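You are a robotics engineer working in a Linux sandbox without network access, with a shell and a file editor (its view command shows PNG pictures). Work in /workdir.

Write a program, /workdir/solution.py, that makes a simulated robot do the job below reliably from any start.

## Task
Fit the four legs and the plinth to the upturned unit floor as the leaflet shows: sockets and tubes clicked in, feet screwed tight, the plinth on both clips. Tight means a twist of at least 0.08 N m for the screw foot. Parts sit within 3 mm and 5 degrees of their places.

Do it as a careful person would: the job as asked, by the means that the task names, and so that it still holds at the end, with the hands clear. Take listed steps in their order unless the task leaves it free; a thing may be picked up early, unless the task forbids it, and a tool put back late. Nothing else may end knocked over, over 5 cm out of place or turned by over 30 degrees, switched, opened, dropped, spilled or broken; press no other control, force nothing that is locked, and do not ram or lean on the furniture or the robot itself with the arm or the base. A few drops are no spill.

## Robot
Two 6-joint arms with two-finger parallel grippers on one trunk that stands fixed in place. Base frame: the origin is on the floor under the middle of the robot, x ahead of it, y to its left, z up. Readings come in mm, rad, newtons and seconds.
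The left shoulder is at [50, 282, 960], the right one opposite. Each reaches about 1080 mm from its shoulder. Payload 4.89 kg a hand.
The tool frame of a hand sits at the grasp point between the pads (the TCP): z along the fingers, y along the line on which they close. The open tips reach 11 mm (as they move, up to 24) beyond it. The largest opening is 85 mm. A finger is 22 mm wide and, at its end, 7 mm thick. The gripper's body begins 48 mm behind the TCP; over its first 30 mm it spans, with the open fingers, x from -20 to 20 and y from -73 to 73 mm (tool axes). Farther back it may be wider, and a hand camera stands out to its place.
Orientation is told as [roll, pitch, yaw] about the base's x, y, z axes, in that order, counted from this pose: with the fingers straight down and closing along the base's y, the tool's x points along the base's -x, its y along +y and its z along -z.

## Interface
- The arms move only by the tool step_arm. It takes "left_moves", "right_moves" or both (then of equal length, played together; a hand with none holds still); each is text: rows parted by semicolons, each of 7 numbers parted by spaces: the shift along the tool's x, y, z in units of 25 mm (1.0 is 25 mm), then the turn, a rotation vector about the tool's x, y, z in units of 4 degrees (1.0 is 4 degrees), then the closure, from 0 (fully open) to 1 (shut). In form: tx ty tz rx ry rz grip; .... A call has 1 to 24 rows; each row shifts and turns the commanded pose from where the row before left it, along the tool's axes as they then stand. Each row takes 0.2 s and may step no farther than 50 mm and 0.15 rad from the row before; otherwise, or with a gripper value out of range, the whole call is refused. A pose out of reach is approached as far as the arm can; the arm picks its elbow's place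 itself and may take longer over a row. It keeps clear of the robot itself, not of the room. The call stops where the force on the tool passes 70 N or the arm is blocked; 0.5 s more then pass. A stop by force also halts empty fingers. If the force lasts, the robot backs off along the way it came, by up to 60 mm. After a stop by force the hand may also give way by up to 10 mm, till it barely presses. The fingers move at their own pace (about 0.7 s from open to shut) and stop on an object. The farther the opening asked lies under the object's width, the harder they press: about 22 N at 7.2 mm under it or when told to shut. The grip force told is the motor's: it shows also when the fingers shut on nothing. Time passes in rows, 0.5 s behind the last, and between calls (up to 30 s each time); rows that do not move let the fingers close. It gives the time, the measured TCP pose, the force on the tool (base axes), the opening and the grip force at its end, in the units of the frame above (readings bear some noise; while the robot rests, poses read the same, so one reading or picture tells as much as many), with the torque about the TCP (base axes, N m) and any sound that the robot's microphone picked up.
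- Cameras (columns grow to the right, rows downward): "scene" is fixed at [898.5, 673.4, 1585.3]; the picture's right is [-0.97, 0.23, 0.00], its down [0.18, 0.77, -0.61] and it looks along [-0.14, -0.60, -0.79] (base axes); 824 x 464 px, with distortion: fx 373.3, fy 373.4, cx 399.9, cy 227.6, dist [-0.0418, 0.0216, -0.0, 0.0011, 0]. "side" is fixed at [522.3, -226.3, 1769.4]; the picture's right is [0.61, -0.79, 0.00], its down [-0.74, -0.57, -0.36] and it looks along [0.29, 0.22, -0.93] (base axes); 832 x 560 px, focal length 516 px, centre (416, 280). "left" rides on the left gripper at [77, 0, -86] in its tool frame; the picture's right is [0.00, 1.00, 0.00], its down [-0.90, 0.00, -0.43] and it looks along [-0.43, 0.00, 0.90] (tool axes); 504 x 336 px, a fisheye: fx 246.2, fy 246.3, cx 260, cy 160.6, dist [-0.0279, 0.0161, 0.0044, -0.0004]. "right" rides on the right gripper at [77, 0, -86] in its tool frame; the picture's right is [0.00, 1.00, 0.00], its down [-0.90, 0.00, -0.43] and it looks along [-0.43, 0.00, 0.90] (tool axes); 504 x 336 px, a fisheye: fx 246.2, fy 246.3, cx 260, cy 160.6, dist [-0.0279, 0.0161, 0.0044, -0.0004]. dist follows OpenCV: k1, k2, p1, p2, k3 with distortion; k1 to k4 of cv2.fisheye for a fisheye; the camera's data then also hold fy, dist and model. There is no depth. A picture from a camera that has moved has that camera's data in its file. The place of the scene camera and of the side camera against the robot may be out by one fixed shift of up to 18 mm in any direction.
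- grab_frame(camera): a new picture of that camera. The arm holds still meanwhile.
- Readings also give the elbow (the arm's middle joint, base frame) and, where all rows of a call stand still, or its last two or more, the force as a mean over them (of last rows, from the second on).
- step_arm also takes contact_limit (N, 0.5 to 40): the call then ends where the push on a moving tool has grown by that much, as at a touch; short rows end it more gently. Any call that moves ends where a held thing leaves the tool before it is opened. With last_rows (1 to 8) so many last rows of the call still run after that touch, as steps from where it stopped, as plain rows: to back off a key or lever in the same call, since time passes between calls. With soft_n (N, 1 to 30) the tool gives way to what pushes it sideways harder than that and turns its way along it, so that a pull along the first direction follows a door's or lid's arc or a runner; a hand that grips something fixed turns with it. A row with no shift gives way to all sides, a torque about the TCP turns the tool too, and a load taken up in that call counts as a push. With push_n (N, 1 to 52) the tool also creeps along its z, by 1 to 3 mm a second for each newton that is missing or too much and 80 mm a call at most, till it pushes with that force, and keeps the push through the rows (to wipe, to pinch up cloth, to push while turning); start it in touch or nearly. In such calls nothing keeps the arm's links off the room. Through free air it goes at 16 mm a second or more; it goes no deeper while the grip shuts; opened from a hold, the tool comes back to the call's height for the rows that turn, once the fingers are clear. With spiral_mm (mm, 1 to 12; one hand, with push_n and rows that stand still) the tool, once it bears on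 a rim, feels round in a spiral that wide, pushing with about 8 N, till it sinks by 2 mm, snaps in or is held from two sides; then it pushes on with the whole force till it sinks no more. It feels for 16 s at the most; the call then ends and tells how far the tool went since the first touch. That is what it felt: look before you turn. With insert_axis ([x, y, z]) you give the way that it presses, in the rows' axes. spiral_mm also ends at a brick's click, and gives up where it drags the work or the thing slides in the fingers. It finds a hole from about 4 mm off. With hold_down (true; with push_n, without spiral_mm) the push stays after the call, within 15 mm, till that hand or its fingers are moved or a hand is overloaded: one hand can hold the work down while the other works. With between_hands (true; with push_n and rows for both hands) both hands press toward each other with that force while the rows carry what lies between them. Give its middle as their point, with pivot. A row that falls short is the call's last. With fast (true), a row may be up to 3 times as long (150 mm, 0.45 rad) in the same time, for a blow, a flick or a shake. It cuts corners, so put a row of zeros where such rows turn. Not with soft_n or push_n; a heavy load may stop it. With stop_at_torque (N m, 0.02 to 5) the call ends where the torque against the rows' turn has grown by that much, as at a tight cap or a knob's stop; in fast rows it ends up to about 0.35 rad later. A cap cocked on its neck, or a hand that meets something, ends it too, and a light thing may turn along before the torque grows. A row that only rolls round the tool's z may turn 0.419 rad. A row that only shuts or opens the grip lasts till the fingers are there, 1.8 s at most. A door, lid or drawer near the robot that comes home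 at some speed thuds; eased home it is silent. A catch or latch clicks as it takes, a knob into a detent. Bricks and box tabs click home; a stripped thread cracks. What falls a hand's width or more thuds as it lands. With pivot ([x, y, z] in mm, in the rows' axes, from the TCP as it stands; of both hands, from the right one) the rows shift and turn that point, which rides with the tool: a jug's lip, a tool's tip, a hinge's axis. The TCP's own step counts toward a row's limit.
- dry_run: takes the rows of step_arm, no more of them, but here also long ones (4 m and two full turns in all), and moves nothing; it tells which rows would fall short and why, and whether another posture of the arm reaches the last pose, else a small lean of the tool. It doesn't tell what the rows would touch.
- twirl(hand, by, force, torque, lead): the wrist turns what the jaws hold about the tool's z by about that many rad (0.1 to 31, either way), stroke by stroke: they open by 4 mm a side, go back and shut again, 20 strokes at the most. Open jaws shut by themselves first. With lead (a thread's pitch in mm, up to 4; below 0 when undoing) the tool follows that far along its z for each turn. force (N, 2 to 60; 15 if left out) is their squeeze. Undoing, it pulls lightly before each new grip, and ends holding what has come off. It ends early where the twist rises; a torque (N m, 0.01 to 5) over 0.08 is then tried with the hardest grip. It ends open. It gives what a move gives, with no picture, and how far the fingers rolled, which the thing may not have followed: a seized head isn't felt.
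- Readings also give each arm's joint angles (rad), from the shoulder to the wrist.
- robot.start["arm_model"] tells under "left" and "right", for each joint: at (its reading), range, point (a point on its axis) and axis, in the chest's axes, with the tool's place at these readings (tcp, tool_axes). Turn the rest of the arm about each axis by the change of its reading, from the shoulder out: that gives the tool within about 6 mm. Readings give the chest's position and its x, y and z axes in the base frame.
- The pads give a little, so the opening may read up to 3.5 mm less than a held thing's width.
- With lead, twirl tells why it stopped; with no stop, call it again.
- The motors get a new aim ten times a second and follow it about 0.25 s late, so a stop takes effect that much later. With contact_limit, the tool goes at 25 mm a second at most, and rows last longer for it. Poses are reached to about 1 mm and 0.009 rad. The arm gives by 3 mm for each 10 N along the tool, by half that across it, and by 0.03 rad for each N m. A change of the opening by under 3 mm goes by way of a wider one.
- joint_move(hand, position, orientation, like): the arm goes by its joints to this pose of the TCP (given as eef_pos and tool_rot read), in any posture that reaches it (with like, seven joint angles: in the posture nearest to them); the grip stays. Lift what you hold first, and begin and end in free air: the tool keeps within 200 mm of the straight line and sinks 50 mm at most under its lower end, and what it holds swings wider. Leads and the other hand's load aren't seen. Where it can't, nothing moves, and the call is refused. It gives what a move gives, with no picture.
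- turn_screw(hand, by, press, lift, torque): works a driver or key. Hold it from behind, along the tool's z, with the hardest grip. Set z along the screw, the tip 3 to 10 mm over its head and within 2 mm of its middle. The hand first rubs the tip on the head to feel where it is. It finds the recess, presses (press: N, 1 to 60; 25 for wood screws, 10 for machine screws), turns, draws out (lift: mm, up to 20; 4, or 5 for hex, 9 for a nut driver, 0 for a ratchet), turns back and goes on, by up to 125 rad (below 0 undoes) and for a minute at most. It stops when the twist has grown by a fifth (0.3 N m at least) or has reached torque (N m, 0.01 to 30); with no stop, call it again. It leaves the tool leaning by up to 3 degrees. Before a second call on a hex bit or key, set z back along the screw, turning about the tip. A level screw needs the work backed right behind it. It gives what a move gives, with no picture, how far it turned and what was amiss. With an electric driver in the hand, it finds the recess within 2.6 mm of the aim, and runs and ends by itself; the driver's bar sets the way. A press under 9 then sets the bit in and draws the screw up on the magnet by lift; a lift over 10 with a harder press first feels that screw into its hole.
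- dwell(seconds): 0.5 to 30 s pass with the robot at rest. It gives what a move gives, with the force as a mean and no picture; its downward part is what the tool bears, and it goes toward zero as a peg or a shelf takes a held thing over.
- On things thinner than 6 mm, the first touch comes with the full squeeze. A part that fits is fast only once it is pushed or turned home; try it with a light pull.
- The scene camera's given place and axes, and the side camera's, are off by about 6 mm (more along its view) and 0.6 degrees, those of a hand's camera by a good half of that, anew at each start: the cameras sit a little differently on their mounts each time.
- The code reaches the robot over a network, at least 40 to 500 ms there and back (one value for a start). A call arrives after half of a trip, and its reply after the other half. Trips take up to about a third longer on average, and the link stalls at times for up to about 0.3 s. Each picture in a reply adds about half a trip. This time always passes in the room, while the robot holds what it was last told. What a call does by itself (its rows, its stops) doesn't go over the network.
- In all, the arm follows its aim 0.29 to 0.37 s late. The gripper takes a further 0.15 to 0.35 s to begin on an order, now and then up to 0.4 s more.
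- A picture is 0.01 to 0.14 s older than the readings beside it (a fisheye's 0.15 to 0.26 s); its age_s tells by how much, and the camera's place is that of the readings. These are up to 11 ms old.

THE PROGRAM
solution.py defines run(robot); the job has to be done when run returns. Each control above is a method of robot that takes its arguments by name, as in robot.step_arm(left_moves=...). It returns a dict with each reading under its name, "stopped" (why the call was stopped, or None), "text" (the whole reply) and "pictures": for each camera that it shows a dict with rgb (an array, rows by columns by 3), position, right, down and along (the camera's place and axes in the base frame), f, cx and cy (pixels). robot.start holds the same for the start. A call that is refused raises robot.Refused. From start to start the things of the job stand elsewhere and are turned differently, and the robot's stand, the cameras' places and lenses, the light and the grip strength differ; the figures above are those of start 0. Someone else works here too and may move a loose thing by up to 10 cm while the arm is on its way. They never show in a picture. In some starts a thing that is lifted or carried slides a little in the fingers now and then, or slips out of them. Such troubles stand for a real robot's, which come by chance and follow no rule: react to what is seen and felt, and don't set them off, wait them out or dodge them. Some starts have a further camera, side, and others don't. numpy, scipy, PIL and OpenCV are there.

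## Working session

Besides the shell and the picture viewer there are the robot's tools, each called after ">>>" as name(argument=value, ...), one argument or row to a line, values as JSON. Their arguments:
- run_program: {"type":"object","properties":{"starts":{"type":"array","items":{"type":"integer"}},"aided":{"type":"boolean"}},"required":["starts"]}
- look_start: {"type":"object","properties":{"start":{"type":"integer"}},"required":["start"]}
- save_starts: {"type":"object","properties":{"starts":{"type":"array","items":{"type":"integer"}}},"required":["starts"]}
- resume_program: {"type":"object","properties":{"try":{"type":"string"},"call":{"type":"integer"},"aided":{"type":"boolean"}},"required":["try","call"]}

Start 0 reads:
t: 0.0
left_eef_pos: [563.9, 247.5, 1009.1]
left_tool_rot: [0.0, 0.0, 0.0]
left_wrist_force: [0.1, -0.6, -0.5]
left_moment: [0.0, 0.03, 0.01]
left_width: 85.1
left_grip_force: 0.1
left_joint angles: [0.075, 0.108, 0.0, 1.805, 1.913, 1.571, 0.075]
left_elbow: [107.2, 409.9, 1381.4]
right_eef_pos: [564.4, -280.3, 995.9]
right_tool_rot: [0.0, 0.0, 0.0]
right_wrist_force: [1.0, -0.4, 0.1]
right_moment: [0.01, 0.01, 0.01]
right_width: 85.1
right_grip_force: 0.0
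right_joint angles: [0.01, 0.098, 0.0, 1.852, 1.95, 1.571, 0.01]
right_elbow: [102.3, -412.8, 1381.2]
chest position: [-0.1, 0.2, 960.0]
chest axes: [[1.0, 0.0, 0.0], [0.0, 1.0, 0.0], [0.0, 0.0, 1.0]]
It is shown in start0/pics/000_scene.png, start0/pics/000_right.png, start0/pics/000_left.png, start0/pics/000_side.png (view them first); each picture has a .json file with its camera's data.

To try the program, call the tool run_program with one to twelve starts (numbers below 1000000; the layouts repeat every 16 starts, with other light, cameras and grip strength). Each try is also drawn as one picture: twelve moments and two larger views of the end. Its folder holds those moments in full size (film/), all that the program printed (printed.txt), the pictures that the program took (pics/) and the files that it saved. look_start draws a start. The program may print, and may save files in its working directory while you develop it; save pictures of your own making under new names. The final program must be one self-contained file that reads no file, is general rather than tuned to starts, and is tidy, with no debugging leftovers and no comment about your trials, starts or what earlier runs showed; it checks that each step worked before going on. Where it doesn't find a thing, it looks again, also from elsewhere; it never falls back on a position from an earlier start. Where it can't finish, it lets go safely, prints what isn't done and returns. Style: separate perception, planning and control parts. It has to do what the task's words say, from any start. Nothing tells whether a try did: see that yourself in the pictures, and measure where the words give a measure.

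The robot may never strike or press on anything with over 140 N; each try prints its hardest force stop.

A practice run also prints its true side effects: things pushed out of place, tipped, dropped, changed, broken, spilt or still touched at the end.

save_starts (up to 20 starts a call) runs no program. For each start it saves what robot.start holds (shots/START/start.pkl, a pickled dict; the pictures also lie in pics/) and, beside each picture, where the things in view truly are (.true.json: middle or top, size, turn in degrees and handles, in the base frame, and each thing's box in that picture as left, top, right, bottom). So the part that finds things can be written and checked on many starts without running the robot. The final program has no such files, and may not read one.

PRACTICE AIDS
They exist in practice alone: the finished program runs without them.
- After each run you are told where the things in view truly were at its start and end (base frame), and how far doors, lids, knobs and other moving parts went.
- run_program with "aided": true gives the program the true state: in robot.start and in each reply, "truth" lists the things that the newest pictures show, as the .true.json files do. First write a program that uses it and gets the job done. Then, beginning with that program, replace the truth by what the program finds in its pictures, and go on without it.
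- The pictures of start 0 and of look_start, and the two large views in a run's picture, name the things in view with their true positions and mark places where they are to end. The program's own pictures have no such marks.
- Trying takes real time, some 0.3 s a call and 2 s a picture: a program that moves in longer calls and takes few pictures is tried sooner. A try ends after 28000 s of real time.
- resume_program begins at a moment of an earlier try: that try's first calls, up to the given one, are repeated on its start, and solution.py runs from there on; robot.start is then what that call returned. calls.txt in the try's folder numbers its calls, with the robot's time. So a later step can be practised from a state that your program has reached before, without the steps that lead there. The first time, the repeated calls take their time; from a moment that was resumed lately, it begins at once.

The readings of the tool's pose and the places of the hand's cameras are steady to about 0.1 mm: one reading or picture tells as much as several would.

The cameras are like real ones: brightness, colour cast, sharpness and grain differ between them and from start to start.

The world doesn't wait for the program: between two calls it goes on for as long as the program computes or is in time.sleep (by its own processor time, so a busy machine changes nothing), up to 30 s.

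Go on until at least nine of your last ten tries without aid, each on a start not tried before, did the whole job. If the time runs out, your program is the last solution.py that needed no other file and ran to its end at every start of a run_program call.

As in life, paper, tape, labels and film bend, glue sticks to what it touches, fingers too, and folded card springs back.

```bash
cd /workdir; ls -laR . | head -60; for f in start0/pics/*.json; do echo $f; cat $f; echo; done; nproc; free -g; python3 -V
```

```text
.:
total 16
drwxr-xr-x  4 agent agent 4096 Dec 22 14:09 .
drwxr-xr-x 22 root  root  4096 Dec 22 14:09 ..
drwxr-xr-x  2 agent agent 4096 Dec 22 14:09 pics
drwxr-xr-x  3 agent agent 4096 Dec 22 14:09 start0

./pics:
total 8
drwxr-xr-x 2 agent agent 4096 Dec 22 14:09 .
drwxr-xr-x 4 agent agent 4096 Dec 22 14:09 ..

./start0:
total 12
drwxr-xr-x 3 agent agent 4096 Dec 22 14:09 .
drwxr-xr-x 4 agent agent 4096 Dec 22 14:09 ..
drwxr-xr-x 2 agent agent 4096 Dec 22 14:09 pics

./start0/pics:
total 1672
drwxr-xr-x 2 agent agent   4096 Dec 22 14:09 .
drwxr-xr-x 3 agent agent   4096 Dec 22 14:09 ..
-rw-r--r-- 1 agent agent    272 Jan  1  1970 000_left.json
-rw-r--r-- 1 agent agent 229406 Jan  1  1970 000_left.png
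-rw-r--r-- 1 agent agent    271 Jan  1  1970 000_right.json
-rw-r--r-- 1 agent agent 236343 Jan  1  1970 000_right.png
-rw-r--r-- 1 agent agent    269 Jan  1  1970 000_scene.json
-rw-r--r-- 1 agent agent 525700 Jan  1  1970 000_scene.png
-rw-r--r-- 1 agent agent    194 Jan  1  1970 000_side.json
-rw-r--r-- 1 agent agent 687010 Jan  1  1970 000_side.png
start0/pics/000_left.json
{"position": [487.2, 247.4, 1094.9], "right": [-0.0009, 1.0, -0.0014], "down": [0.9031, 0.0015, 0.4296], "along": [0.4296, -0.0009, -0.9031], "f": 246.2, "cx": 260.0, "cy": 160.6, "fy": 246.3, "dist": [-0.0279, 0.0161, 0.0044, -0.0004], "model": "fisheye", "age_s": 0.217}
start0/pics/000_right.json
{"position": [487.3, -280.1, 1081.7], "right": [-0.0004, 1.0, -0.0014], "down": [0.9032, 0.001, 0.4292], "along": [0.4292, -0.001, -0.9032], "f": 246.2, "cx": 260.0, "cy": 160.6, "fy": 246.3, "dist": [-0.0279, 0.0161, 0.0044, -0.0004], "model": "fisheye", "age_s": 0.183}
start0/pics/000_scene.json
{"position": [898.5, 673.4, 1585.3], "right": [-0.9744, 0.225, 0.0], "down": [0.178, 0.7707, -0.6119], "along": [-0.1377, -0.5962, -0.791], "f": 373.3, "cx": 399.9, "cy": 227.6, "fy": 373.4, "dist": [-0.0418, 0.0216, -0.0, 0.0011, 0], "model": "radial", "age_s": 0.018}
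start0/pics/000_side.json
{"position": [522.3, -226.3, 1769.4], "right": [0.613, -0.7901, 0.0], "down": [-0.7359, -0.571, -0.3639], "along": [0.2875, 0.223, -0.9315], "f": 515.7, "cx": 416.0, "cy": 280.0, "age_s": 0.045}
2
               total        used        free      shared  buff/cache   available
Mem:               3           0           3           0           0           3
Swap:              0           0           0
Python 3.13.15
```

View /workdir/start0/pics/000_scene.png

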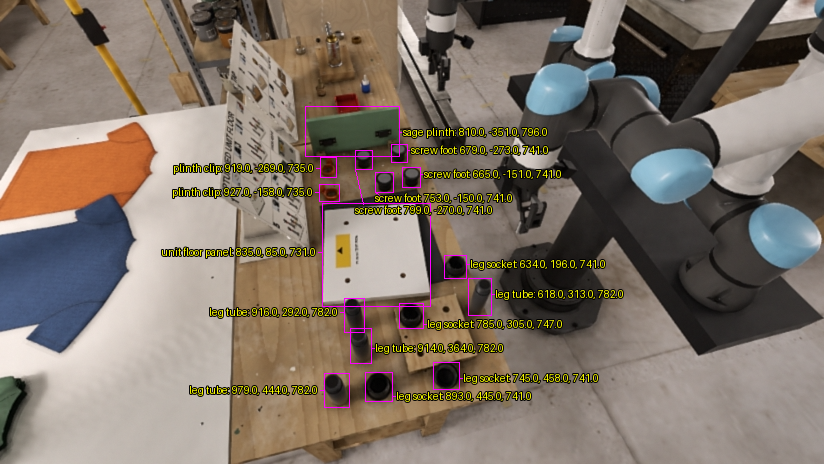

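View /workdir/start0/pics/000_side.png

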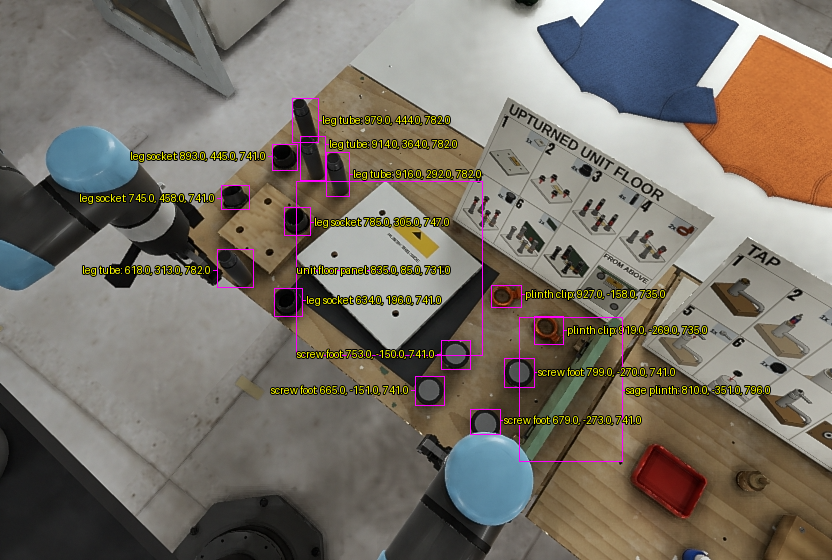

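View /workdir/start0/pics/000_left.png

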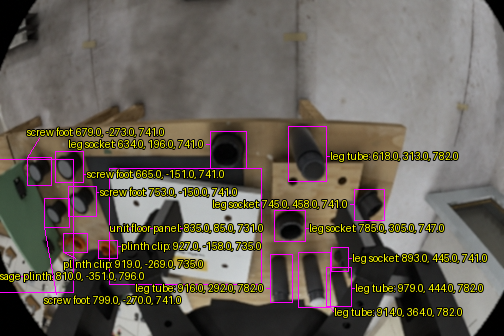

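View /workdir/start0/pics/000_right.png

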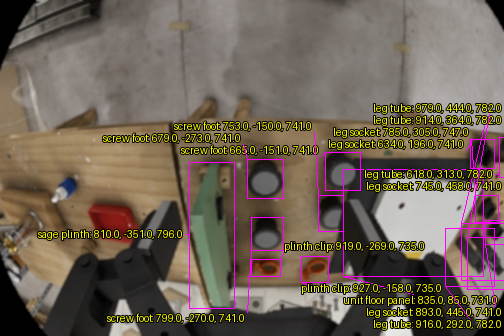

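>>> save_starts(
  starts=[0,1,2,3,4,5,6,7,8,9,10,11,12,13,14,15],
)

```text
shots/0: start.pkl, pics/000_scene.true.json, pics/000_right.true.json, pics/000_left.true.json, pics/000_side.true.json
shots/1: start.pkl, pics/000_scene.true.json, pics/000_right.true.json, pics/000_left.true.json, pics/000_side.true.json
shots/2: start.pkl, pics/000_scene.true.json, pics/000_right.true.json, pics/000_left.true.json, pics/000_side.true.json
shots/3: start.pkl, pics/000_scene.true.json, pics/000_right.true.json, pics/000_left.true.json, pics/000_side.true.json
shots/4: start.pkl, pics/000_scene.true.json, pics/000_right.true.json, pics/000_left.true.json, pics/000_side.true.json
shots/5: start.pkl, pics/000_scene.true.json, pics/000_right.true.json, pics/000_left.true.json, pics/000_side.true.json
shots/6: start.pkl, pics/000_scene.true.json, pics/000_right.true.json, pics/000_left.true.json, pics/000_side.true.json
shots/7: start.pkl, pics/000_scene.true.json, pics/000_right.true.json, pics/000_left.true.json, pics/000_side.true.json
shots/8: start.pkl, pics/000_scene.true.json, pics/000_right.true.json, pics/000_left.true.json, pics/000_side.true.json
shots/9: start.pkl, pics/000_scene.true.json, pics/000_right.true.json, pics/000_left.true.json, pics/000_side.true.json
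shots/10: start.pkl, pics/000_scene.true.json, pics/000_right.true.json, pics/000_left.true.json, pics/000_side.true.json
shots/11: start.pkl, pics/000_scene.true.json, pics/000_right.true.json, pics/000_left.true.json, pics/000_side.true.json
shots/12: start.pkl, pics/000_scene.true.json, pics/000_right.true.json, pics/000_left.true.json, pics/000_side.true.json
shots/13: start.pkl, pics/000_scene.true.json, pics/000_right.true.json, pics/000_left.true.json, pics/000_side.true.json
shots/14: start.pkl, pics/000_scene.true.json, pics/000_right.true.json, pics/000_left.true.json, pics/000_side.true.json
shots/15: start.pkl, pics/000_scene.true.json, pics/000_right.true.json, pics/000_left.true.json, pics/000_side.true.json
```

```bash
cd /workdir; ls -R shots/0; cat shots/0/pics/000_side.true.json; python3 -c "
import pickle
d=pickle.load(open('shots/0/start.pkl','rb'))
for k,v in d.items():
    if k=='pictures':
        for c,p in v.items(): print(c,{a:(b if a!='rgb' else b.shape) for a,b in p.items()})
    else: print(k,v)
"; pip list 2>/dev/null
```

```text
shots/0:
pics
start.pkl

shots/0/pics:
000_left.json
000_left.png
000_left.true.json
000_right.json
000_right.png
000_right.true.json
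000_scene.json
000_scene.png
000_scene.true.json
000_side.json
000_side.png
000_side.true.json
{"time_s": 0.0, "things": [{"name": "unit floor panel", "centre": [835.0, 85.0, 731.0], "size": [300.0, 270.0, 18.0], "yaw": -97.0, "tilt": 0, "foot_top_z": [722.0, 740.0], "box": [296, 181, 482, 355]}, {"name": "plinth clip", "centre": [927.0, -158.0, 735.0], "size": [46.0, 60.0, 30.0], "yaw": -134.0, "tilt": 0, "foot_top_z": [720.0, 750.0], "box": [491, 285, 521, 307]}, {"name": "plinth clip", "centre": [919.0, -269.0, 735.0], "size": [46.0, 60.0, 30.0], "yaw": 164.0, "tilt": 0, "foot_top_z": [720.0, 750.0], "box": [534, 316, 563, 344]}, {"name": "sage plinth", "centre": [810.0, -351.0, 796.0], "size": [300.0, 24.0, 140.0], "yaw": -180.0, "tilt": 0, "foot_top_z": [726.0, 866.0], "box": [519, 317, 622, 461]}, {"name": "leg socket", "centre": [745.0, 458.0, 741.0], "size": [58.0, 58.0, 42.0], "yaw": 5.0, "tilt": 27, "foot_top_z": [704.0, 779.0], "box": [221, 185, 249, 209]}, {"name": "leg socket", "centre": [893.0, 445.0, 741.0], "size": [58.0, 58.0, 42.0], "yaw": -141.0, "tilt": 0, "foot_top_z": [720.0, 762.0], "box": [272, 144, 297, 170]}, {"name": "leg socket", "centre": [634.0, 196.0, 741.0], "size": [58.0, 58.0, 42.0], "yaw": 84.0, "tilt": 0, "foot_top_z": [720.0, 762.0], "box": [274, 288, 302, 316]}, {"name": "leg socket", "centre": [785.0, 305.0, 747.0], "size": [58.0, 58.0, 42.0], "yaw": -90.0, "tilt": 0, "foot_top_z": [726.0, 768.0], "box": [284, 207, 310, 235]}, {"name": "leg tube", "centre": [916.0, 292.0, 782.0], "size": [37.0, 37.0, 125.0], "yaw": 166.0, "tilt": 0, "foot_top_z": [720.0, 845.0], "box": [326, 152, 349, 196]}, {"name": "leg tube", "centre": [914.0, 364.0, 782.0], "size": [37.0, 37.0, 125.0], "yaw": 7.0, "tilt": 0, "foot_top_z": [720.0, 845.0], "box":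 [300, 136, 325, 180]}, {"name": "leg tube", "centre": [618.0, 313.0, 782.0], "size": [37.0, 37.0, 125.0], "yaw": 9.0, "tilt": 0, "foot_top_z": [720.0, 845.0], "box": [217, 249, 253, 287]}, {"name": "leg tube", "centre": [979.0, 444.0, 782.0], "size": [37.0, 37.0, 125.0], "yaw": -141.0, "tilt": 0, "foot_top_z": [720.0, 845.0], "box": [292, 98, 318, 142]}, {"name": "screw foot", "centre": [665.0, -151.0, 741.0], "size": [56.0, 56.0, 42.0], "yaw": 100.0, "tilt": 0, "foot_top_z": [720.0, 762.0], "box": [415, 376, 444, 405]}, {"name": "screw foot", "centre": [679.0, -273.0, 741.0], "size": [56.0, 56.0, 42.0], "yaw": -56.0, "tilt": 0, "foot_top_z": [720.0, 762.0], "box": [470, 409, 500, 434]}, {"name": "screw foot", "centre": [753.0, -150.0, 741.0], "size": [56.0, 56.0, 42.0], "yaw": -27.0, "tilt": 0, "foot_top_z": [720.0, 762.0], "box": [441, 340, 470, 369]}, {"name": "screw foot", "centre": [799.0, -270.0, 741.0], "size": [56.0, 56.0, 42.0], "yaw": 62.0, "tilt": 0, "foot_top_z": [720.0, 762.0], "box": [504, 358, 534, 387]}]}stopped None
text t: 0.0
left_eef_pos: [563.9, 247.5, 1009.1]
left_tool_rot: [0.0, 0.0, 0.0]
left_wrist_force: [0.1, -0.6, -0.5]
left_moment: [0.0, 0.03, 0.01]
left_width: 85.1
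left_grip_force: 0.1
left_joint angles: [0.075, 0.108, 0.0, 1.805, 1.913, 1.571, 0.075]
left_elbow: [107.2, 409.9, 1381.4]
right_eef_pos: [564.4, -280.3, 995.9]
right_tool_rot: [0.0, 0.0, 0.0]
right_wrist_force: [1.0, -0.4, 0.1]
right_moment: [0.01, 0.01, 0.01]
right_width: 85.1
right_grip_force: 0.0
right_joint angles: [0.01, 0.098, 0.0, 1.852, 1.95, 1.571, 0.01]
right_elbow: [102.3, -412.8, 1381.2]
chest position: [-0.1, 0.2, 960.0]
chest axes: [[1.0, 0.0, 0.0], [0.0, 1.0, 0.0], [0.0, 0.0, 1.0]]
t 0.0
left_eef_pos [563.9, 247.5, 1009.1]
left_tool_rot [0.0, 0.0, 0.0]
left_wrist_force [0.1, -0.6, -0.5]
left_moment [0.0, 0.03, 0.01]
left_width 85.1
left_grip_force 0.1
left_joint angles [0.075, 0.108, 0.0, 1.805, 1.913, 1.571, 0.075]
left_elbow [107.2, 409.9, 1381.4]
right_eef_pos [564.4, -280.3, 995.9]
right_tool_rot [0.0, 0.0, 0.0]
right_wrist_force [1.0, -0.4, 0.1]
right_moment [0.01, 0.01, 0.01]
right_width 85.1
right_grip_force 0.0
right_joint angles [0.01, 0.098, 0.0, 1.852, 1.95, 1.571, 0.01]
right_elbow [102.3, -412.8, 1381.2]
chest position [-0.1, 0.2, 960.0]
chest axes [[1.0, 0.0, 0.0], [0.0, 1.0, 0.0], [0.0, 0.0, 1.0]]
scene {'position': array([ 898.5,  673.4, 1585.3]), 'right': array([-0.9744,  0.225 ,  0.    ]), 'down': array([ 0.178 ,  0.7707, -0.6119]), 'along': array([-0.1377, -0.5962, -0.791 ]), 'f': 373.3, 'cx': 399.9, 'cy': 227.6, 'fy': 373.4, 'dist': array([-0.0418,  0.0216, -0.    ,  0.0011,  0.    ]), 'model': 'radial', 'age_s': 0.018, 'rgb': (464, 824, 3)}
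right {'position': array([ 487.3, -280.1, 1081.7]), 'right': array([-4.0e-04,  1.0e+00, -1.4e-03]), 'down': array([0.9032, 0.001 , 0.4292]), 'along': array([ 0.4292, -0.001 , -0.9032]), 'f': 246.2, 'cx': 260.0, 'cy': 160.6, 'fy': 246.3, 'dist': array([-0.0279,  0.0161,  0.0044, -0.0004]), 'model': 'fisheye', 'age_s': 0.183, 'rgb': (336, 504, 3)}
left {'position': array([ 487.2,  247.4, 1094.9]), 'right': array([-9.0e-04,  1.0e+00, -1.4e-03]), 'down': array([0.9031, 0.0015, 0.4296]), 'along': array([ 4.296e-01, -9.000e-04, -9.031e-01]), 'f': 246.2, 'cx': 260.0, 'cy': 160.6, 'fy': 246.3, 'dist': array([-0.0279,  0.0161,  0.0044, -0.0004]), 'model': 'fisheye', 'age_s': 0.217, 'rgb': (336, 504, 3)}
side {'position': array([ 522.3, -226.3, 1769.4]), 'right': array([ 0.613 , -0.7901,  0.    ]), 'down': array([-0.7359, -0.571 , -0.3639]), 'along': array([ 0.2875,  0.223 , -0.9315]), 'f': 515.7, 'cx': 416.0, 'cy': 280.0, 'age_s': 0.045, 'rgb': (560, 832, 3)}
arm_model {'left': {'at': [0.0754, 0.10856, 0.0, 1.80432, 1.91306, 1.57045, 0.07557], 'range': [[-2.96706, 2.96706], [-1.65806, 1.95477], [0.0, 0.0], [0.03491, 2.86234], [-1.15192, 4.76475], [-2.96706, 2.96706], [-3.05433, 3.05433]], 'point': [[60.0, 420.0, 0.0], [49.6, 282.4, 0.0], [49.6, 282.4, 0.0], [105.4, 409.5, 422.5], [473.6, 381.7, 291.0], [464.1, 255.1, 291.0], [563.8, 247.5, 191.1]], 'axis': [[0.0, 0.0, -1.0], [0.0753, 0.9972, 0.0], [0.0, 0.0, 0.0], [0.0753, 0.9972, 0.0], [-0.0753, -0.9972, 0.0], [0.9972, -0.0753, 0.0003], [-0.0003, 0.0003, 1.0]], 'slides': [False, False, False, False, False, False, False], 'tcp': [563.9, 247.5, 49.0], 'tool_axes': [[-1.0, -0.0002, -0.0003], [-0.0002, 1.0, -0.0003], [0.0003, -0.0003, -1.0]]}, 'right': {'at': [0.01117, 0.09844, 0.0, 1.85162, 1.94988, 1.5708, 0.01117], 'range': [[-2.96706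, 2.96706], [-1.65806, 1.95477], [0.0, 0.0], [0.03491, 2.86234], [-1.15192, 4.76475], [-2.96706, 2.96706], [-3.05433, 3.05433]], 'point': [[60.0, -420.0, 0.0], [58.5, -282.0, 0.0], [58.5, -282.0, 0.0], [101.7, -412.5, 422.9], [465.8, -408.5, 277.9], [464.4, -281.5, 277.9], [564.4, -280.4, 177.9]], 'axis': [[0.0, 0.0, 1.0], [-0.0111, 0.9999, 0.0], [0.0, 0.0, 0.0], [-0.0111, 0.9999, 0.0], [0.0111, -0.9999, 0.0], [-0.9999, -0.0111, 0.0001], [-0.0001, -0.0001, -1.0]], 'slides': [False, False, False, False, False, False, False], 'tcp': [564.4, -280.4, 35.8], 'tool_axes': [[-1.0, 0.0001, 0.0001], [0.0001, 1.0, -0.0001], [-0.0001, -0.0001, -1.0]]}}
```

```bash
cd /workdir; python3 -c "
from PIL import Image
im=Image.open('shots/0/pics/000_side.png').crop((440,80,740,340)).resize((1500,1300),Image.LANCZOS).save('pics/a.png')
"; python3 -c "
import cv2,scipy,numpy,PIL;print(cv2.__version__,scipy.__version__,numpy.__version__,PIL.__version__)
import importlib
for m in ['matplotlib','skimage','torch','sklearn','numba','mujoco']:
    try: importlib.import_module(m);print(m,'ok')
    except Exception as e: print(m,'no')
"; which gcc g++ cc
```

```text
4.12.0 1.16.1 2.3.5 12.3.0
matplotlib no
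skimage no
torch no
sklearn no
numba no
mujoco okwhich: no gcc in (/usr/local/sbin:/usr/local/bin:/usr/sbin:/usr/bin:/sbin:/bin)
which: no g++ in (/usr/local/sbin:/usr/local/bin:/usr/sbin:/usr/bin:/sbin:/bin)
which: no cc in (/usr/local/sbin:/usr/local/bin:/usr/sbin:/usr/bin:/sbin:/bin)
```

View /workdir/pics/a.png

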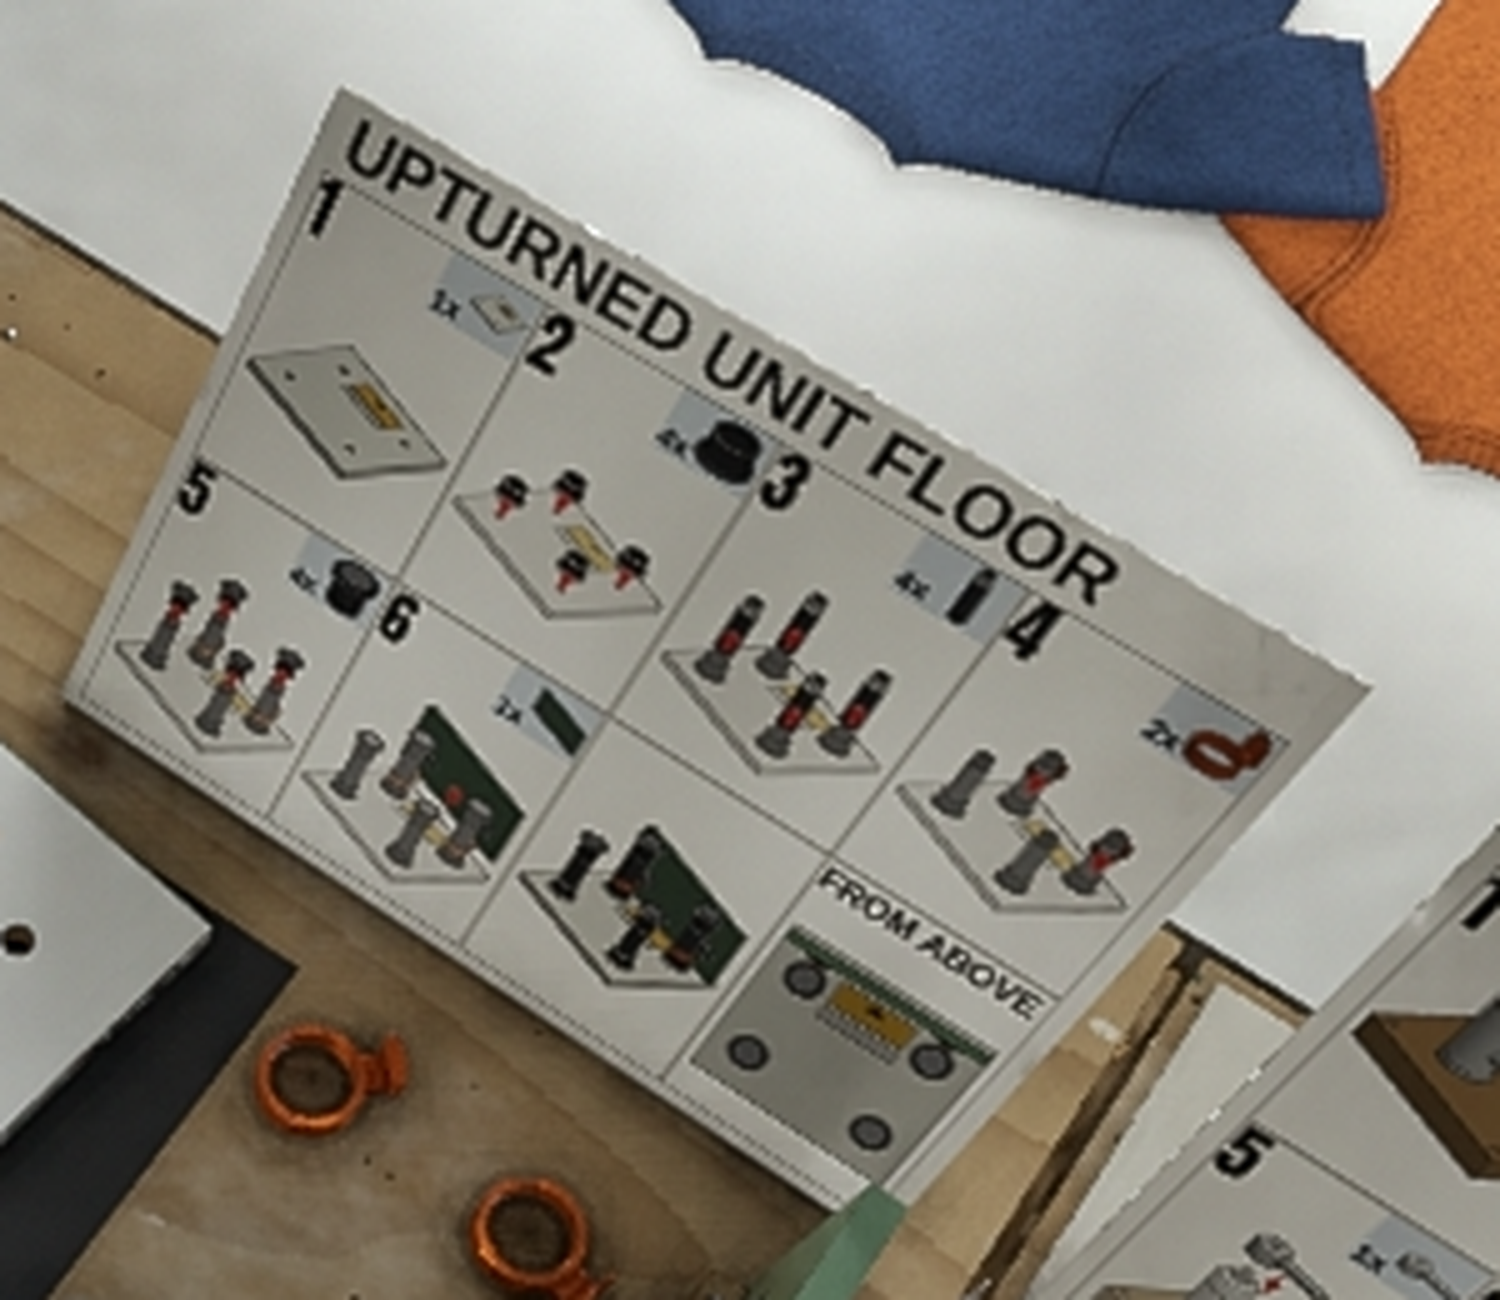

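```bash
cd /workdir; cat > sum.py <<'E'
import json,glob,pickle
for s in range(16):
    d=pickle.load(open(f'shots/{s}/start.pkl','rb'))
    print('---',s,list(d['pictures']),d['left_eef_pos'],d['right_eef_pos'],d['chest position'], [ (c,p['rgb'].shape,p['f']) for c,p in d['pictures'].items()])
    seen={}
    for f in glob.glob(f'shots/{s}/pics/*.true.json'):
        for t in json.load(open(f))['things']:
            seen[(t['name'],tuple(t['centre']))]=t
    line={}
    for k,t in sorted(seen.items()):
        line.setdefault(t['name']+str(t['size']),[]).append(f"{[int(x) for x in t['centre']]} y{t['yaw']:.0f}"+(f" T{t['tilt']}" if t['tilt'] else ''))
    for k,v in line.items(): print('  ',k,'; '.join(v))
E
python3 sum.py
python3 -c "
from PIL import Image
for g in range(2):
    W=Image.new('RGB',(1648,464*4))
    for i in range(8):
        W.paste(Image.open(f'shots/{g*8+i}/pics/000_scene.png').resize((824,464)),((i%2)*824,(i//2)*464))
    W.save(f'pics/sc{g}.png')
"
```

```text
--- 0 ['scene', 'right', 'left', 'side'] [563.9, 247.5, 1009.1] [564.4, -280.3, 995.9] [-0.1, 0.2, 960.0] [('scene', (464, 824, 3), 373.3), ('right', (336, 504, 3), 246.2), ('left', (336, 504, 3), 246.2), ('side', (560, 832, 3), 515.7)]
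   leg socket[58.0, 58.0, 42.0] [634, 196, 741] y84; [745, 458, 741] y5 T27; [785, 305, 747] y-90; [893, 445, 741] y-141
   leg tube[37.0, 37.0, 125.0] [618, 313, 782] y9; [914, 364, 782] y7; [916, 292, 782] y166; [979, 444, 782] y-141
   plinth clip[46.0, 60.0, 30.0] [919, -269, 735] y164; [927, -158, 735] y-134
   sage plinth[300.0, 24.0, 140.0] [810, -351, 796] y-180
   screw foot[56.0, 56.0, 42.0] [665, -151, 741] y100; [679, -273, 741] y-56; [753, -150, 741] y-27; [799, -270, 741] y62
   unit floor panel[300.0, 270.0, 18.0] [835, 85, 731] y-97
--- 1 ['scene', 'right', 'left', 'side'] [621.7, 174.9, 1023.6] [729.4, -288.0, 986.9] [0.1, -0.0, 959.9] [('scene', (464, 824, 3), 599.2), ('right', (336, 504, 3), 246.2), ('left', (336, 504, 3), 246.2), ('side', (560, 832, 3), 615.5)]
   leg socket[58.0, 58.0, 42.0] [575, 467, 741] y62; [588, 191, 742] y-80 T23; [595, 345, 747] y103; [685, 345, 747] y-90
   leg tube[37.0, 37.0, 125.0] [797, 406, 782] y-43; [883, 286, 782] y-169; [910, 163, 782] y146; [947, 350, 782] y115
   plinth clip[46.0, 60.0, 30.0] [787, -220, 735] y97; [824, -318, 735] y-77
   sage plinth[300.0, 24.0, 140.0] [710, -401, 796] y-180
   screw foot[56.0, 56.0, 42.0] [572, -221, 741] y37; [584, -316, 741] y-138; [673, -311, 741] y-104; [701, -217, 741] y-114
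   unit floor panel[300.0, 270.0, 18.0] [710, 0, 731] y-90
--- 2 ['scene', 'right', 'left', 'side'] [576.8, 268.3, 1000.7] [552.9, -235.9, 1009.1] [0.1, 0.1, 959.9] [('scene', (464, 824, 3), 452.5), ('right', (336, 504, 3), 246.2), ('left', (336, 504, 3), 246.2), ('side', (560, 832, 3), 769.3)]
   leg socket[58.0, 58.0, 42.0] [634, 323, 741] y45 T27; [692, 463, 741] y105 T27; [784, 453, 742] y1 T13; [840, 249, 741] y93
   leg tube[37.0, 37.0, 125.0] [629, 182, 782] y-91; [971, 370, 782] y150; [1084, 420, 782] y137; [1101, 232, 782] y-128
   plinth clip[46.0, 60.0, 30.0] [859, -189, 735] y107; [958, -287, 735] y92
   sage plinth[300.0, 24.0, 140.0] [810, -351, 796] y-180
   screw foot[56.0, 56.0, 42.0] [630, 32, 741] y4; [692, -275, 741] y-53; [718, -184, 741] y69; [792, -290, 741] y-86
   unit floor panel[300.0, 270.0, 18.0] [823, 24, 731] y-90
--- 3 ['scene', 'right', 'left', 'side'] [520.8, 207.3, 1055.1] [649.7, -331.1, 982.4] [0.0, 0.2, 960.1] [('scene', (464, 824, 3), 420.1), ('right', (336, 504, 3), 246.2), ('left', (336, 504, 3), 246.2), ('side', (560, 832, 3), 769.3)]
   leg socket[58.0, 58.0, 42.0] [593, 367, 741] y-108; [595, 205, 747] y-90; [689, 374, 741] y-154; [739, 252, 741] y-98 T27
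   leg tube[37.0, 37.0, 125.0] [767, 322, 782] y5; [821, 195, 782] y-46; [931, 355, 782] y-171; [945, 113, 782] y-155
   plinth clip[46.0, 60.0, 30.0] [780, -387, 735] y-106; [822, -276, 735] y68
   sage plinth[300.0, 24.0, 140.0] [710, -451, 796] y-180
   screw foot[56.0, 56.0, 42.0] [527, -212, 741] y-83; [575, -293, 741] y-13; [681, -290, 741] y-114; [691, -382, 741] y-74
   unit floor panel[300.0, 270.0, 18.0] [714, -29, 731] y-88
--- 4 ['scene', 'right', 'left', 'side'] [662.8, 354.1, 1019.6] [546.9, -122.6, 1019.4] [0.0, 0.0, 959.9] [('scene', (464, 824, 3), 569.2), ('right', (336, 504, 3), 246.2), ('left', (336, 504, 3), 246.2), ('side', (560, 832, 3), 769.3)]
   leg socket[58.0, 58.0, 42.0] [632, 352, 741] y-100 T27; [841, 503, 741] y-92 T27; [894, 369, 741] y-103; [1028, 393, 741] y86
   leg tube[37.0, 37.0, 125.0] [756, 584, 782] y113; [830, 576, 782] y166; [1005, 199, 782] y11; [1029, 497, 782] y37
   plinth clip[46.0, 60.0, 30.0] [837, -164, 735] y133; [885, -57, 735] y-98
   sage plinth[300.0, 24.0, 140.0] [810, -251, 796] y-180
   screw foot[56.0, 56.0, 42.0] [616, 177, 741] y-140; [633, -52, 741] y-180; [637, -163, 741] y-166; [761, -56, 741] y-163
   unit floor panel[300.0, 270.0, 18.0] [817, 153, 731] y-89
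--- 5 ['scene', 'right', 'left', 'side'] [541.1, 146.7, 1017.1] [669.8, -411.6, 1000.5] [-0.0, -0.1, 960.1] [('scene', (464, 824, 3), 504.8), ('right', (336, 504, 3), 246.2), ('left', (336, 504, 3), 246.2), ('side', (560, 832, 3), 672.1)]
   leg socket[58.0, 58.0, 42.0] [725, 406, 741] y-122 T27; [899, 301, 741] y-95; [986, 346, 741] y-176; [996, 174, 741] y87
   leg tube[37.0, 37.0, 125.0] [572, 210, 782] y113; [830, 214, 782] y19; [838, 403, 782] y81; [1044, 428, 782] y-91
   plinth clip[46.0, 60.0, 30.0] [605, -315, 735] y-167; [904, -338, 735] y-91
   sage plinth[300.0, 24.0, 140.0] [760, -401, 796] y-180
   screw foot[56.0, 56.0, 42.0] [602, -201, 741] y-100; [705, -204, 741] y174; [720, -296, 741] y155; [872, -254, 741] y-127
   unit floor panel[300.0, 270.0, 18.0] [760, 0, 731] y-90
--- 6 ['scene', 'right', 'left', 'side'] [671.2, 232.0, 1060.1] [537.3, -304.3, 1014.6] [-0.1, 0.0, 959.8] [('scene', (464, 824, 3), 386.2), ('right', (336, 504, 3), 246.2), ('left', (336, 504, 3), 246.2), ('side', (560, 832, 3), 596.4)]
   leg socket[58.0, 58.0, 42.0] [625, 358, 741] y-21 T27; [695, 255, 747] y-90; [910, 297, 741] y141; [919, 406, 741] y-28
   leg tube[37.0, 37.0, 125.0] [619, 191, 782] y-12; [722, 429, 782] y-104; [771, 190, 782] y60; [996, 320, 782] y95
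   plinth clip[46.0, 60.0, 30.0] [917, -335, 735] y87; [927, -207, 735] y-118
   sage plinth[300.0, 24.0, 140.0] [810, -401, 796] y-180
   screw foot[56.0, 56.0, 42.0] [646, -318, 741] y-117; [705, -215, 741] y-90; [769, -322, 741] y98; [821, -236, 741] y-154
   unit floor panel[300.0, 270.0, 18.0] [810, 0, 731] y-90
--- 7 ['scene', 'right', 'left', 'side'] [579.9, 282.5, 968.6] [688.1, -356.6, 1023.1] [-0.1, -0.1, 960.1] [('scene', (464, 824, 3), 582.9), ('right', (336, 504, 3), 246.2), ('left', (336, 504, 3), 246.2), ('side', (560, 832, 3), 505.4)]
   leg socket[58.0, 58.0, 42.0] [573, 406, 741] y154; [588, 206, 742] y37 T12; [754, 405, 741] y0 T27; [794, 283, 741] y-61 T27
   leg tube[37.0, 37.0, 125.0] [844, 424, 782] y-97; [870, 333, 782] y88; [910, 196, 782] y79; [954, 344, 782] y-175
   plinth clip[46.0, 60.0, 30.0] [851, -323, 735] y-88; [877, -236, 735] y179
   sage plinth[300.0, 24.0, 140.0] [760, -401, 796] y-180
   screw foot[56.0, 56.0, 42.0] [626, -196, 741] y-103; [664, -285, 741] y-3; [765, -318, 741] y-97; [793, -213, 741] y-136
   unit floor panel[300.0, 270.0, 18.0] [760, 0, 731] y-90
--- 8 ['scene', 'right', 'left', 'side'] [567.9, 230.8, 964.7] [602.5, -386.7, 1036.3] [0.3, 0.0, 960.0] [('scene', (464, 824, 3), 599.2), ('right', (336, 504, 3), 246.2), ('left', (336, 504, 3), 246.2), ('side', (560, 832, 3), 727.0)]
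   leg socket[58.0, 58.0, 42.0] [655, 363, 741] y-78; [695, 205, 747] y-90; [785, 390, 741] y117; [1031, 164, 741] y-149
   leg tube[37.0, 37.0, 125.0] [613, -11, 782] y-102; [868, 179, 782] y23; [887, 310, 782] y171; [1085, 256, 782] y-70
   plinth clip[46.0, 60.0, 30.0] [911, -281, 735] y-129; [927, -365, 735] y-82
   sage plinth[300.0, 24.0, 140.0] [810, -451, 796] y-180
   screw foot[56.0, 56.0, 42.0] [616, -253, 741] y-118; [719, -317, 741] y12; [799, -263, 741] y92; [820, -343, 741] y-99
   unit floor panel[300.0, 270.0, 18.0] [818, -28, 731] y-84
--- 9 ['scene', 'right', 'left', 'side'] [550.3, 254.8, 1037.6] [673.8, -333.5, 1040.8] [-0.0, -0.1, 959.8] [('scene', (464, 824, 3), 569.2), ('right', (336, 504, 3), 246.2), ('left', (336, 504, 3), 246.2), ('side', (560, 832, 3), 609.4)]
   leg socket[58.0, 58.0, 42.0] [310, -15, 741] y177; [334, 90, 741] y177; [404, -263, 741] y11 T28; [429, 85, 741] y0
   leg tube[37.0, 37.0, 125.0] [218, -232, 782] y15; [269, 173, 782] y19; [410, 155, 782] y25; [420, -36, 782] y-10
   plinth clip[46.0, 60.0, 30.0] [855, 23, 735] y3; [992, -92, 735] y-79
   sage plinth[300.0, 24.0, 140.0] [1051, -90, 796] y-90
   screw foot[56.0, 56.0, 42.0] [854, -141, 741] y-5; [867, -60, 741] y-14; [870, -227, 741] y121; [970, -205, 741] y-52
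   unit floor panel[300.0, 270.0, 18.0] [645, -73, 731] y-5
--- 10 ['scene', 'right', 'left', 'side'] [644.6, 214.0, 1021.6] [606.3, -244.9, 975.7] [0.2, 0.0, 959.8] [('scene', (464, 824, 3), 381.9), ('right', (336, 504, 3), 246.2), ('left', (336, 504, 3), 246.2), ('side', (560, 832, 3), 548.9)]
   leg socket[58.0, 58.0, 42.0] [640, 278, 741] y-37 T27; [641, 391, 741] y83 T27; [810, 247, 741] y-31 T27; [998, 240, 741] y-74
   leg tube[37.0, 37.0, 125.0] [751, 486, 782] y10; [892, 286, 782] y-62; [962, 452, 782] y48; [1038, 158, 782] y-7
   plinth clip[46.0, 60.0, 30.0] [635, -185, 735] y55; [877, -256, 735] y-60
   sage plinth[300.0, 24.0, 140.0] [810, -351, 796] y-180
   screw foot[56.0, 56.0, 42.0] [629, -62, 741] y93; [712, -279, 741] y-121; [738, -169, 741] y133; [898, -165, 741] y-92
   unit floor panel[300.0, 270.0, 18.0] [810, 50, 731] y-90
--- 11 ['scene', 'right', 'left', 'side'] [534.8, 168.1, 1044.5] [730.4, -321.2, 988.1] [0.1, -0.0, 960.0] [('scene', (464, 824, 3), 599.2), ('right', (336, 504, 3), 246.2), ('left', (336, 504, 3), 246.2), ('side', (560, 832, 3), 737.0)]
   leg socket[58.0, 58.0, 42.0] [693, 199, 741] y168 T27; [789, 197, 741] y103 T27; [855, 326, 741] y-89 T27; [909, 441, 741] y-131
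   leg tube[37.0, 37.0, 125.0] [883, 188, 782] y-179; [949, 217, 782] y-89; [980, 43, 784] y-5 T4; [992, 147, 782] y49
   plinth clip[46.0, 60.0, 30.0] [798, -337, 735] y179; [877, -225, 735] y89
   sage plinth[300.0, 24.0, 140.0] [810, -401, 796] y-180
   screw foot[56.0, 56.0, 42.0] [668, -310, 741] y37; [690, -209, 741] y-90; [801, -259, 741] y-175; [938, -341, 741] y-83
   unit floor panel[300.0, 270.0, 18.0] [779, -14, 731] y-90
--- 12 ['scene', 'right', 'left', 'side'] [574.4, 240.8, 1057.4] [568.4, -212.2, 982.9] [-0.1, -0.0, 960.1] [('scene', (464, 824, 3), 420.1), ('right', (336, 504, 3), 246.2), ('left', (336, 504, 3), 246.2), ('side', (560, 832, 3), 651.4)]
   leg socket[58.0, 58.0, 42.0] [785, 255, 747] y-90; [818, 440, 741] y144; [884, 343, 741] y-122; [897, 251, 741] y104
   leg tube[37.0, 37.0, 125.0] [671, 421, 782] y127; [918, 427, 782] y-19; [995, 41, 782] y39; [1000, 167, 782] y-34
   plinth clip[46.0, 60.0, 30.0] [614, -134, 735] y13; [880, -206, 735] y-84
   sage plinth[300.0, 24.0, 140.0] [810, -401, 796] y-180
   screw foot[56.0, 56.0, 42.0] [627, -263, 741] y82; [727, -235, 741] y118; [753, -340, 741] y172; [884, -297, 741] y-19
   unit floor panel[300.0, 270.0, 18.0] [810, 0, 731] y-90
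--- 13 ['scene', 'right', 'left', 'side'] [589.7, 294.5, 1048.6] [541.7, -144.5, 1007.6] [-0.0, 0.0, 959.9] [('scene', (464, 824, 3), 425.5), ('right', (336, 504, 3), 246.2), ('left', (336, 504, 3), 246.2), ('side', (560, 832, 3), 567.1)]
   leg socket[58.0, 58.0, 42.0] [618, 518, 741] y-52; [645, 355, 747] y-90; [725, 518, 741] y-75; [975, 357, 741] y145
   leg tube[37.0, 37.0, 125.0] [585, 179, 783] y103 T4; [793, 442, 782] y162; [830, 346, 782] y175; [893, 458, 782] y-170
   plinth clip[46.0, 60.0, 30.0] [849, -238, 735] y-160; [887, -146, 735] y45
   sage plinth[300.0, 24.0, 140.0] [760, -301, 796] y-180
   screw foot[56.0, 56.0, 42.0] [636, -118, 741] y-34; [666, -220, 741] y-73; [750, -214, 741] y-86; [788, -110, 741] y-99
   unit floor panel[300.0, 270.0, 18.0] [760, 100, 731] y-90
--- 14 ['scene', 'right', 'left', 'side'] [533.2, 173.0, 1071.8] [499.1, -327.0, 988.0] [-0.2, 0.1, 960.1] [('scene', (464, 824, 3), 468.7), ('right', (336, 504, 3), 246.2), ('left', (336, 504, 3), 246.2), ('side', (560, 832, 3), 769.3)]
   leg socket[58.0, 58.0, 42.0] [572, 225, 741] y112 T27; [645, 345, 747] y-90; [721, 411, 741] y-171; [1084, 181, 741] y27
   leg tube[37.0, 37.0, 125.0] [809, 303, 782] y106; [816, 395, 782] y-178; [966, 154, 782] y-18; [974, 73, 782] y5
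   plinth clip[46.0, 60.0, 30.0] [804, -202, 735] y8; [827, -313, 735] y171
   sage plinth[300.0, 24.0, 140.0] [760, -401, 796] y-180
   screw foot[56.0, 56.0, 42.0] [605, -204, 741] y23; [629, -330, 741] y60; [725, -215, 741] y-82; [731, -330, 741] y-61
   unit floor panel[300.0, 270.0, 18.0] [725, 17, 731] y-178
--- 15 ['scene', 'right', 'left', 'side'] [545.9, 127.2, 1009.1] [553.0, -260.2, 990.8] [-0.0, -0.1, 960.1] [('scene', (464, 824, 3), 427.4), ('right', (336, 504, 3), 246.2), ('left', (336, 504, 3), 246.2), ('side', (560, 832, 3), 519.5)]
   leg socket[58.0, 58.0, 42.0] [583, 290, 741] y75 T27; [647, 439, 741] y-38; [796, 292, 741] y-73 T27; [995, 249, 741] y-83
   leg tube[37.0, 37.0, 125.0] [901, 396, 782] y-63; [909, 196, 782] y112; [971, 54, 782] y15; [973, 119, 782] y-55
   plinth clip[46.0, 60.0, 30.0] [581, -339, 735] y-6; [826, -225, 735] y37
   sage plinth[300.0, 24.0, 140.0] [760, -401, 796] y-180
   screw foot[56.0, 56.0, 42.0] [616, -209, 741] y172; [657, -306, 741] y-88; [723, -212, 741] y155; [804, -329, 741] y-119
   unit floor panel[300.0, 270.0, 18.0] [760, 0, 731] y-90
```

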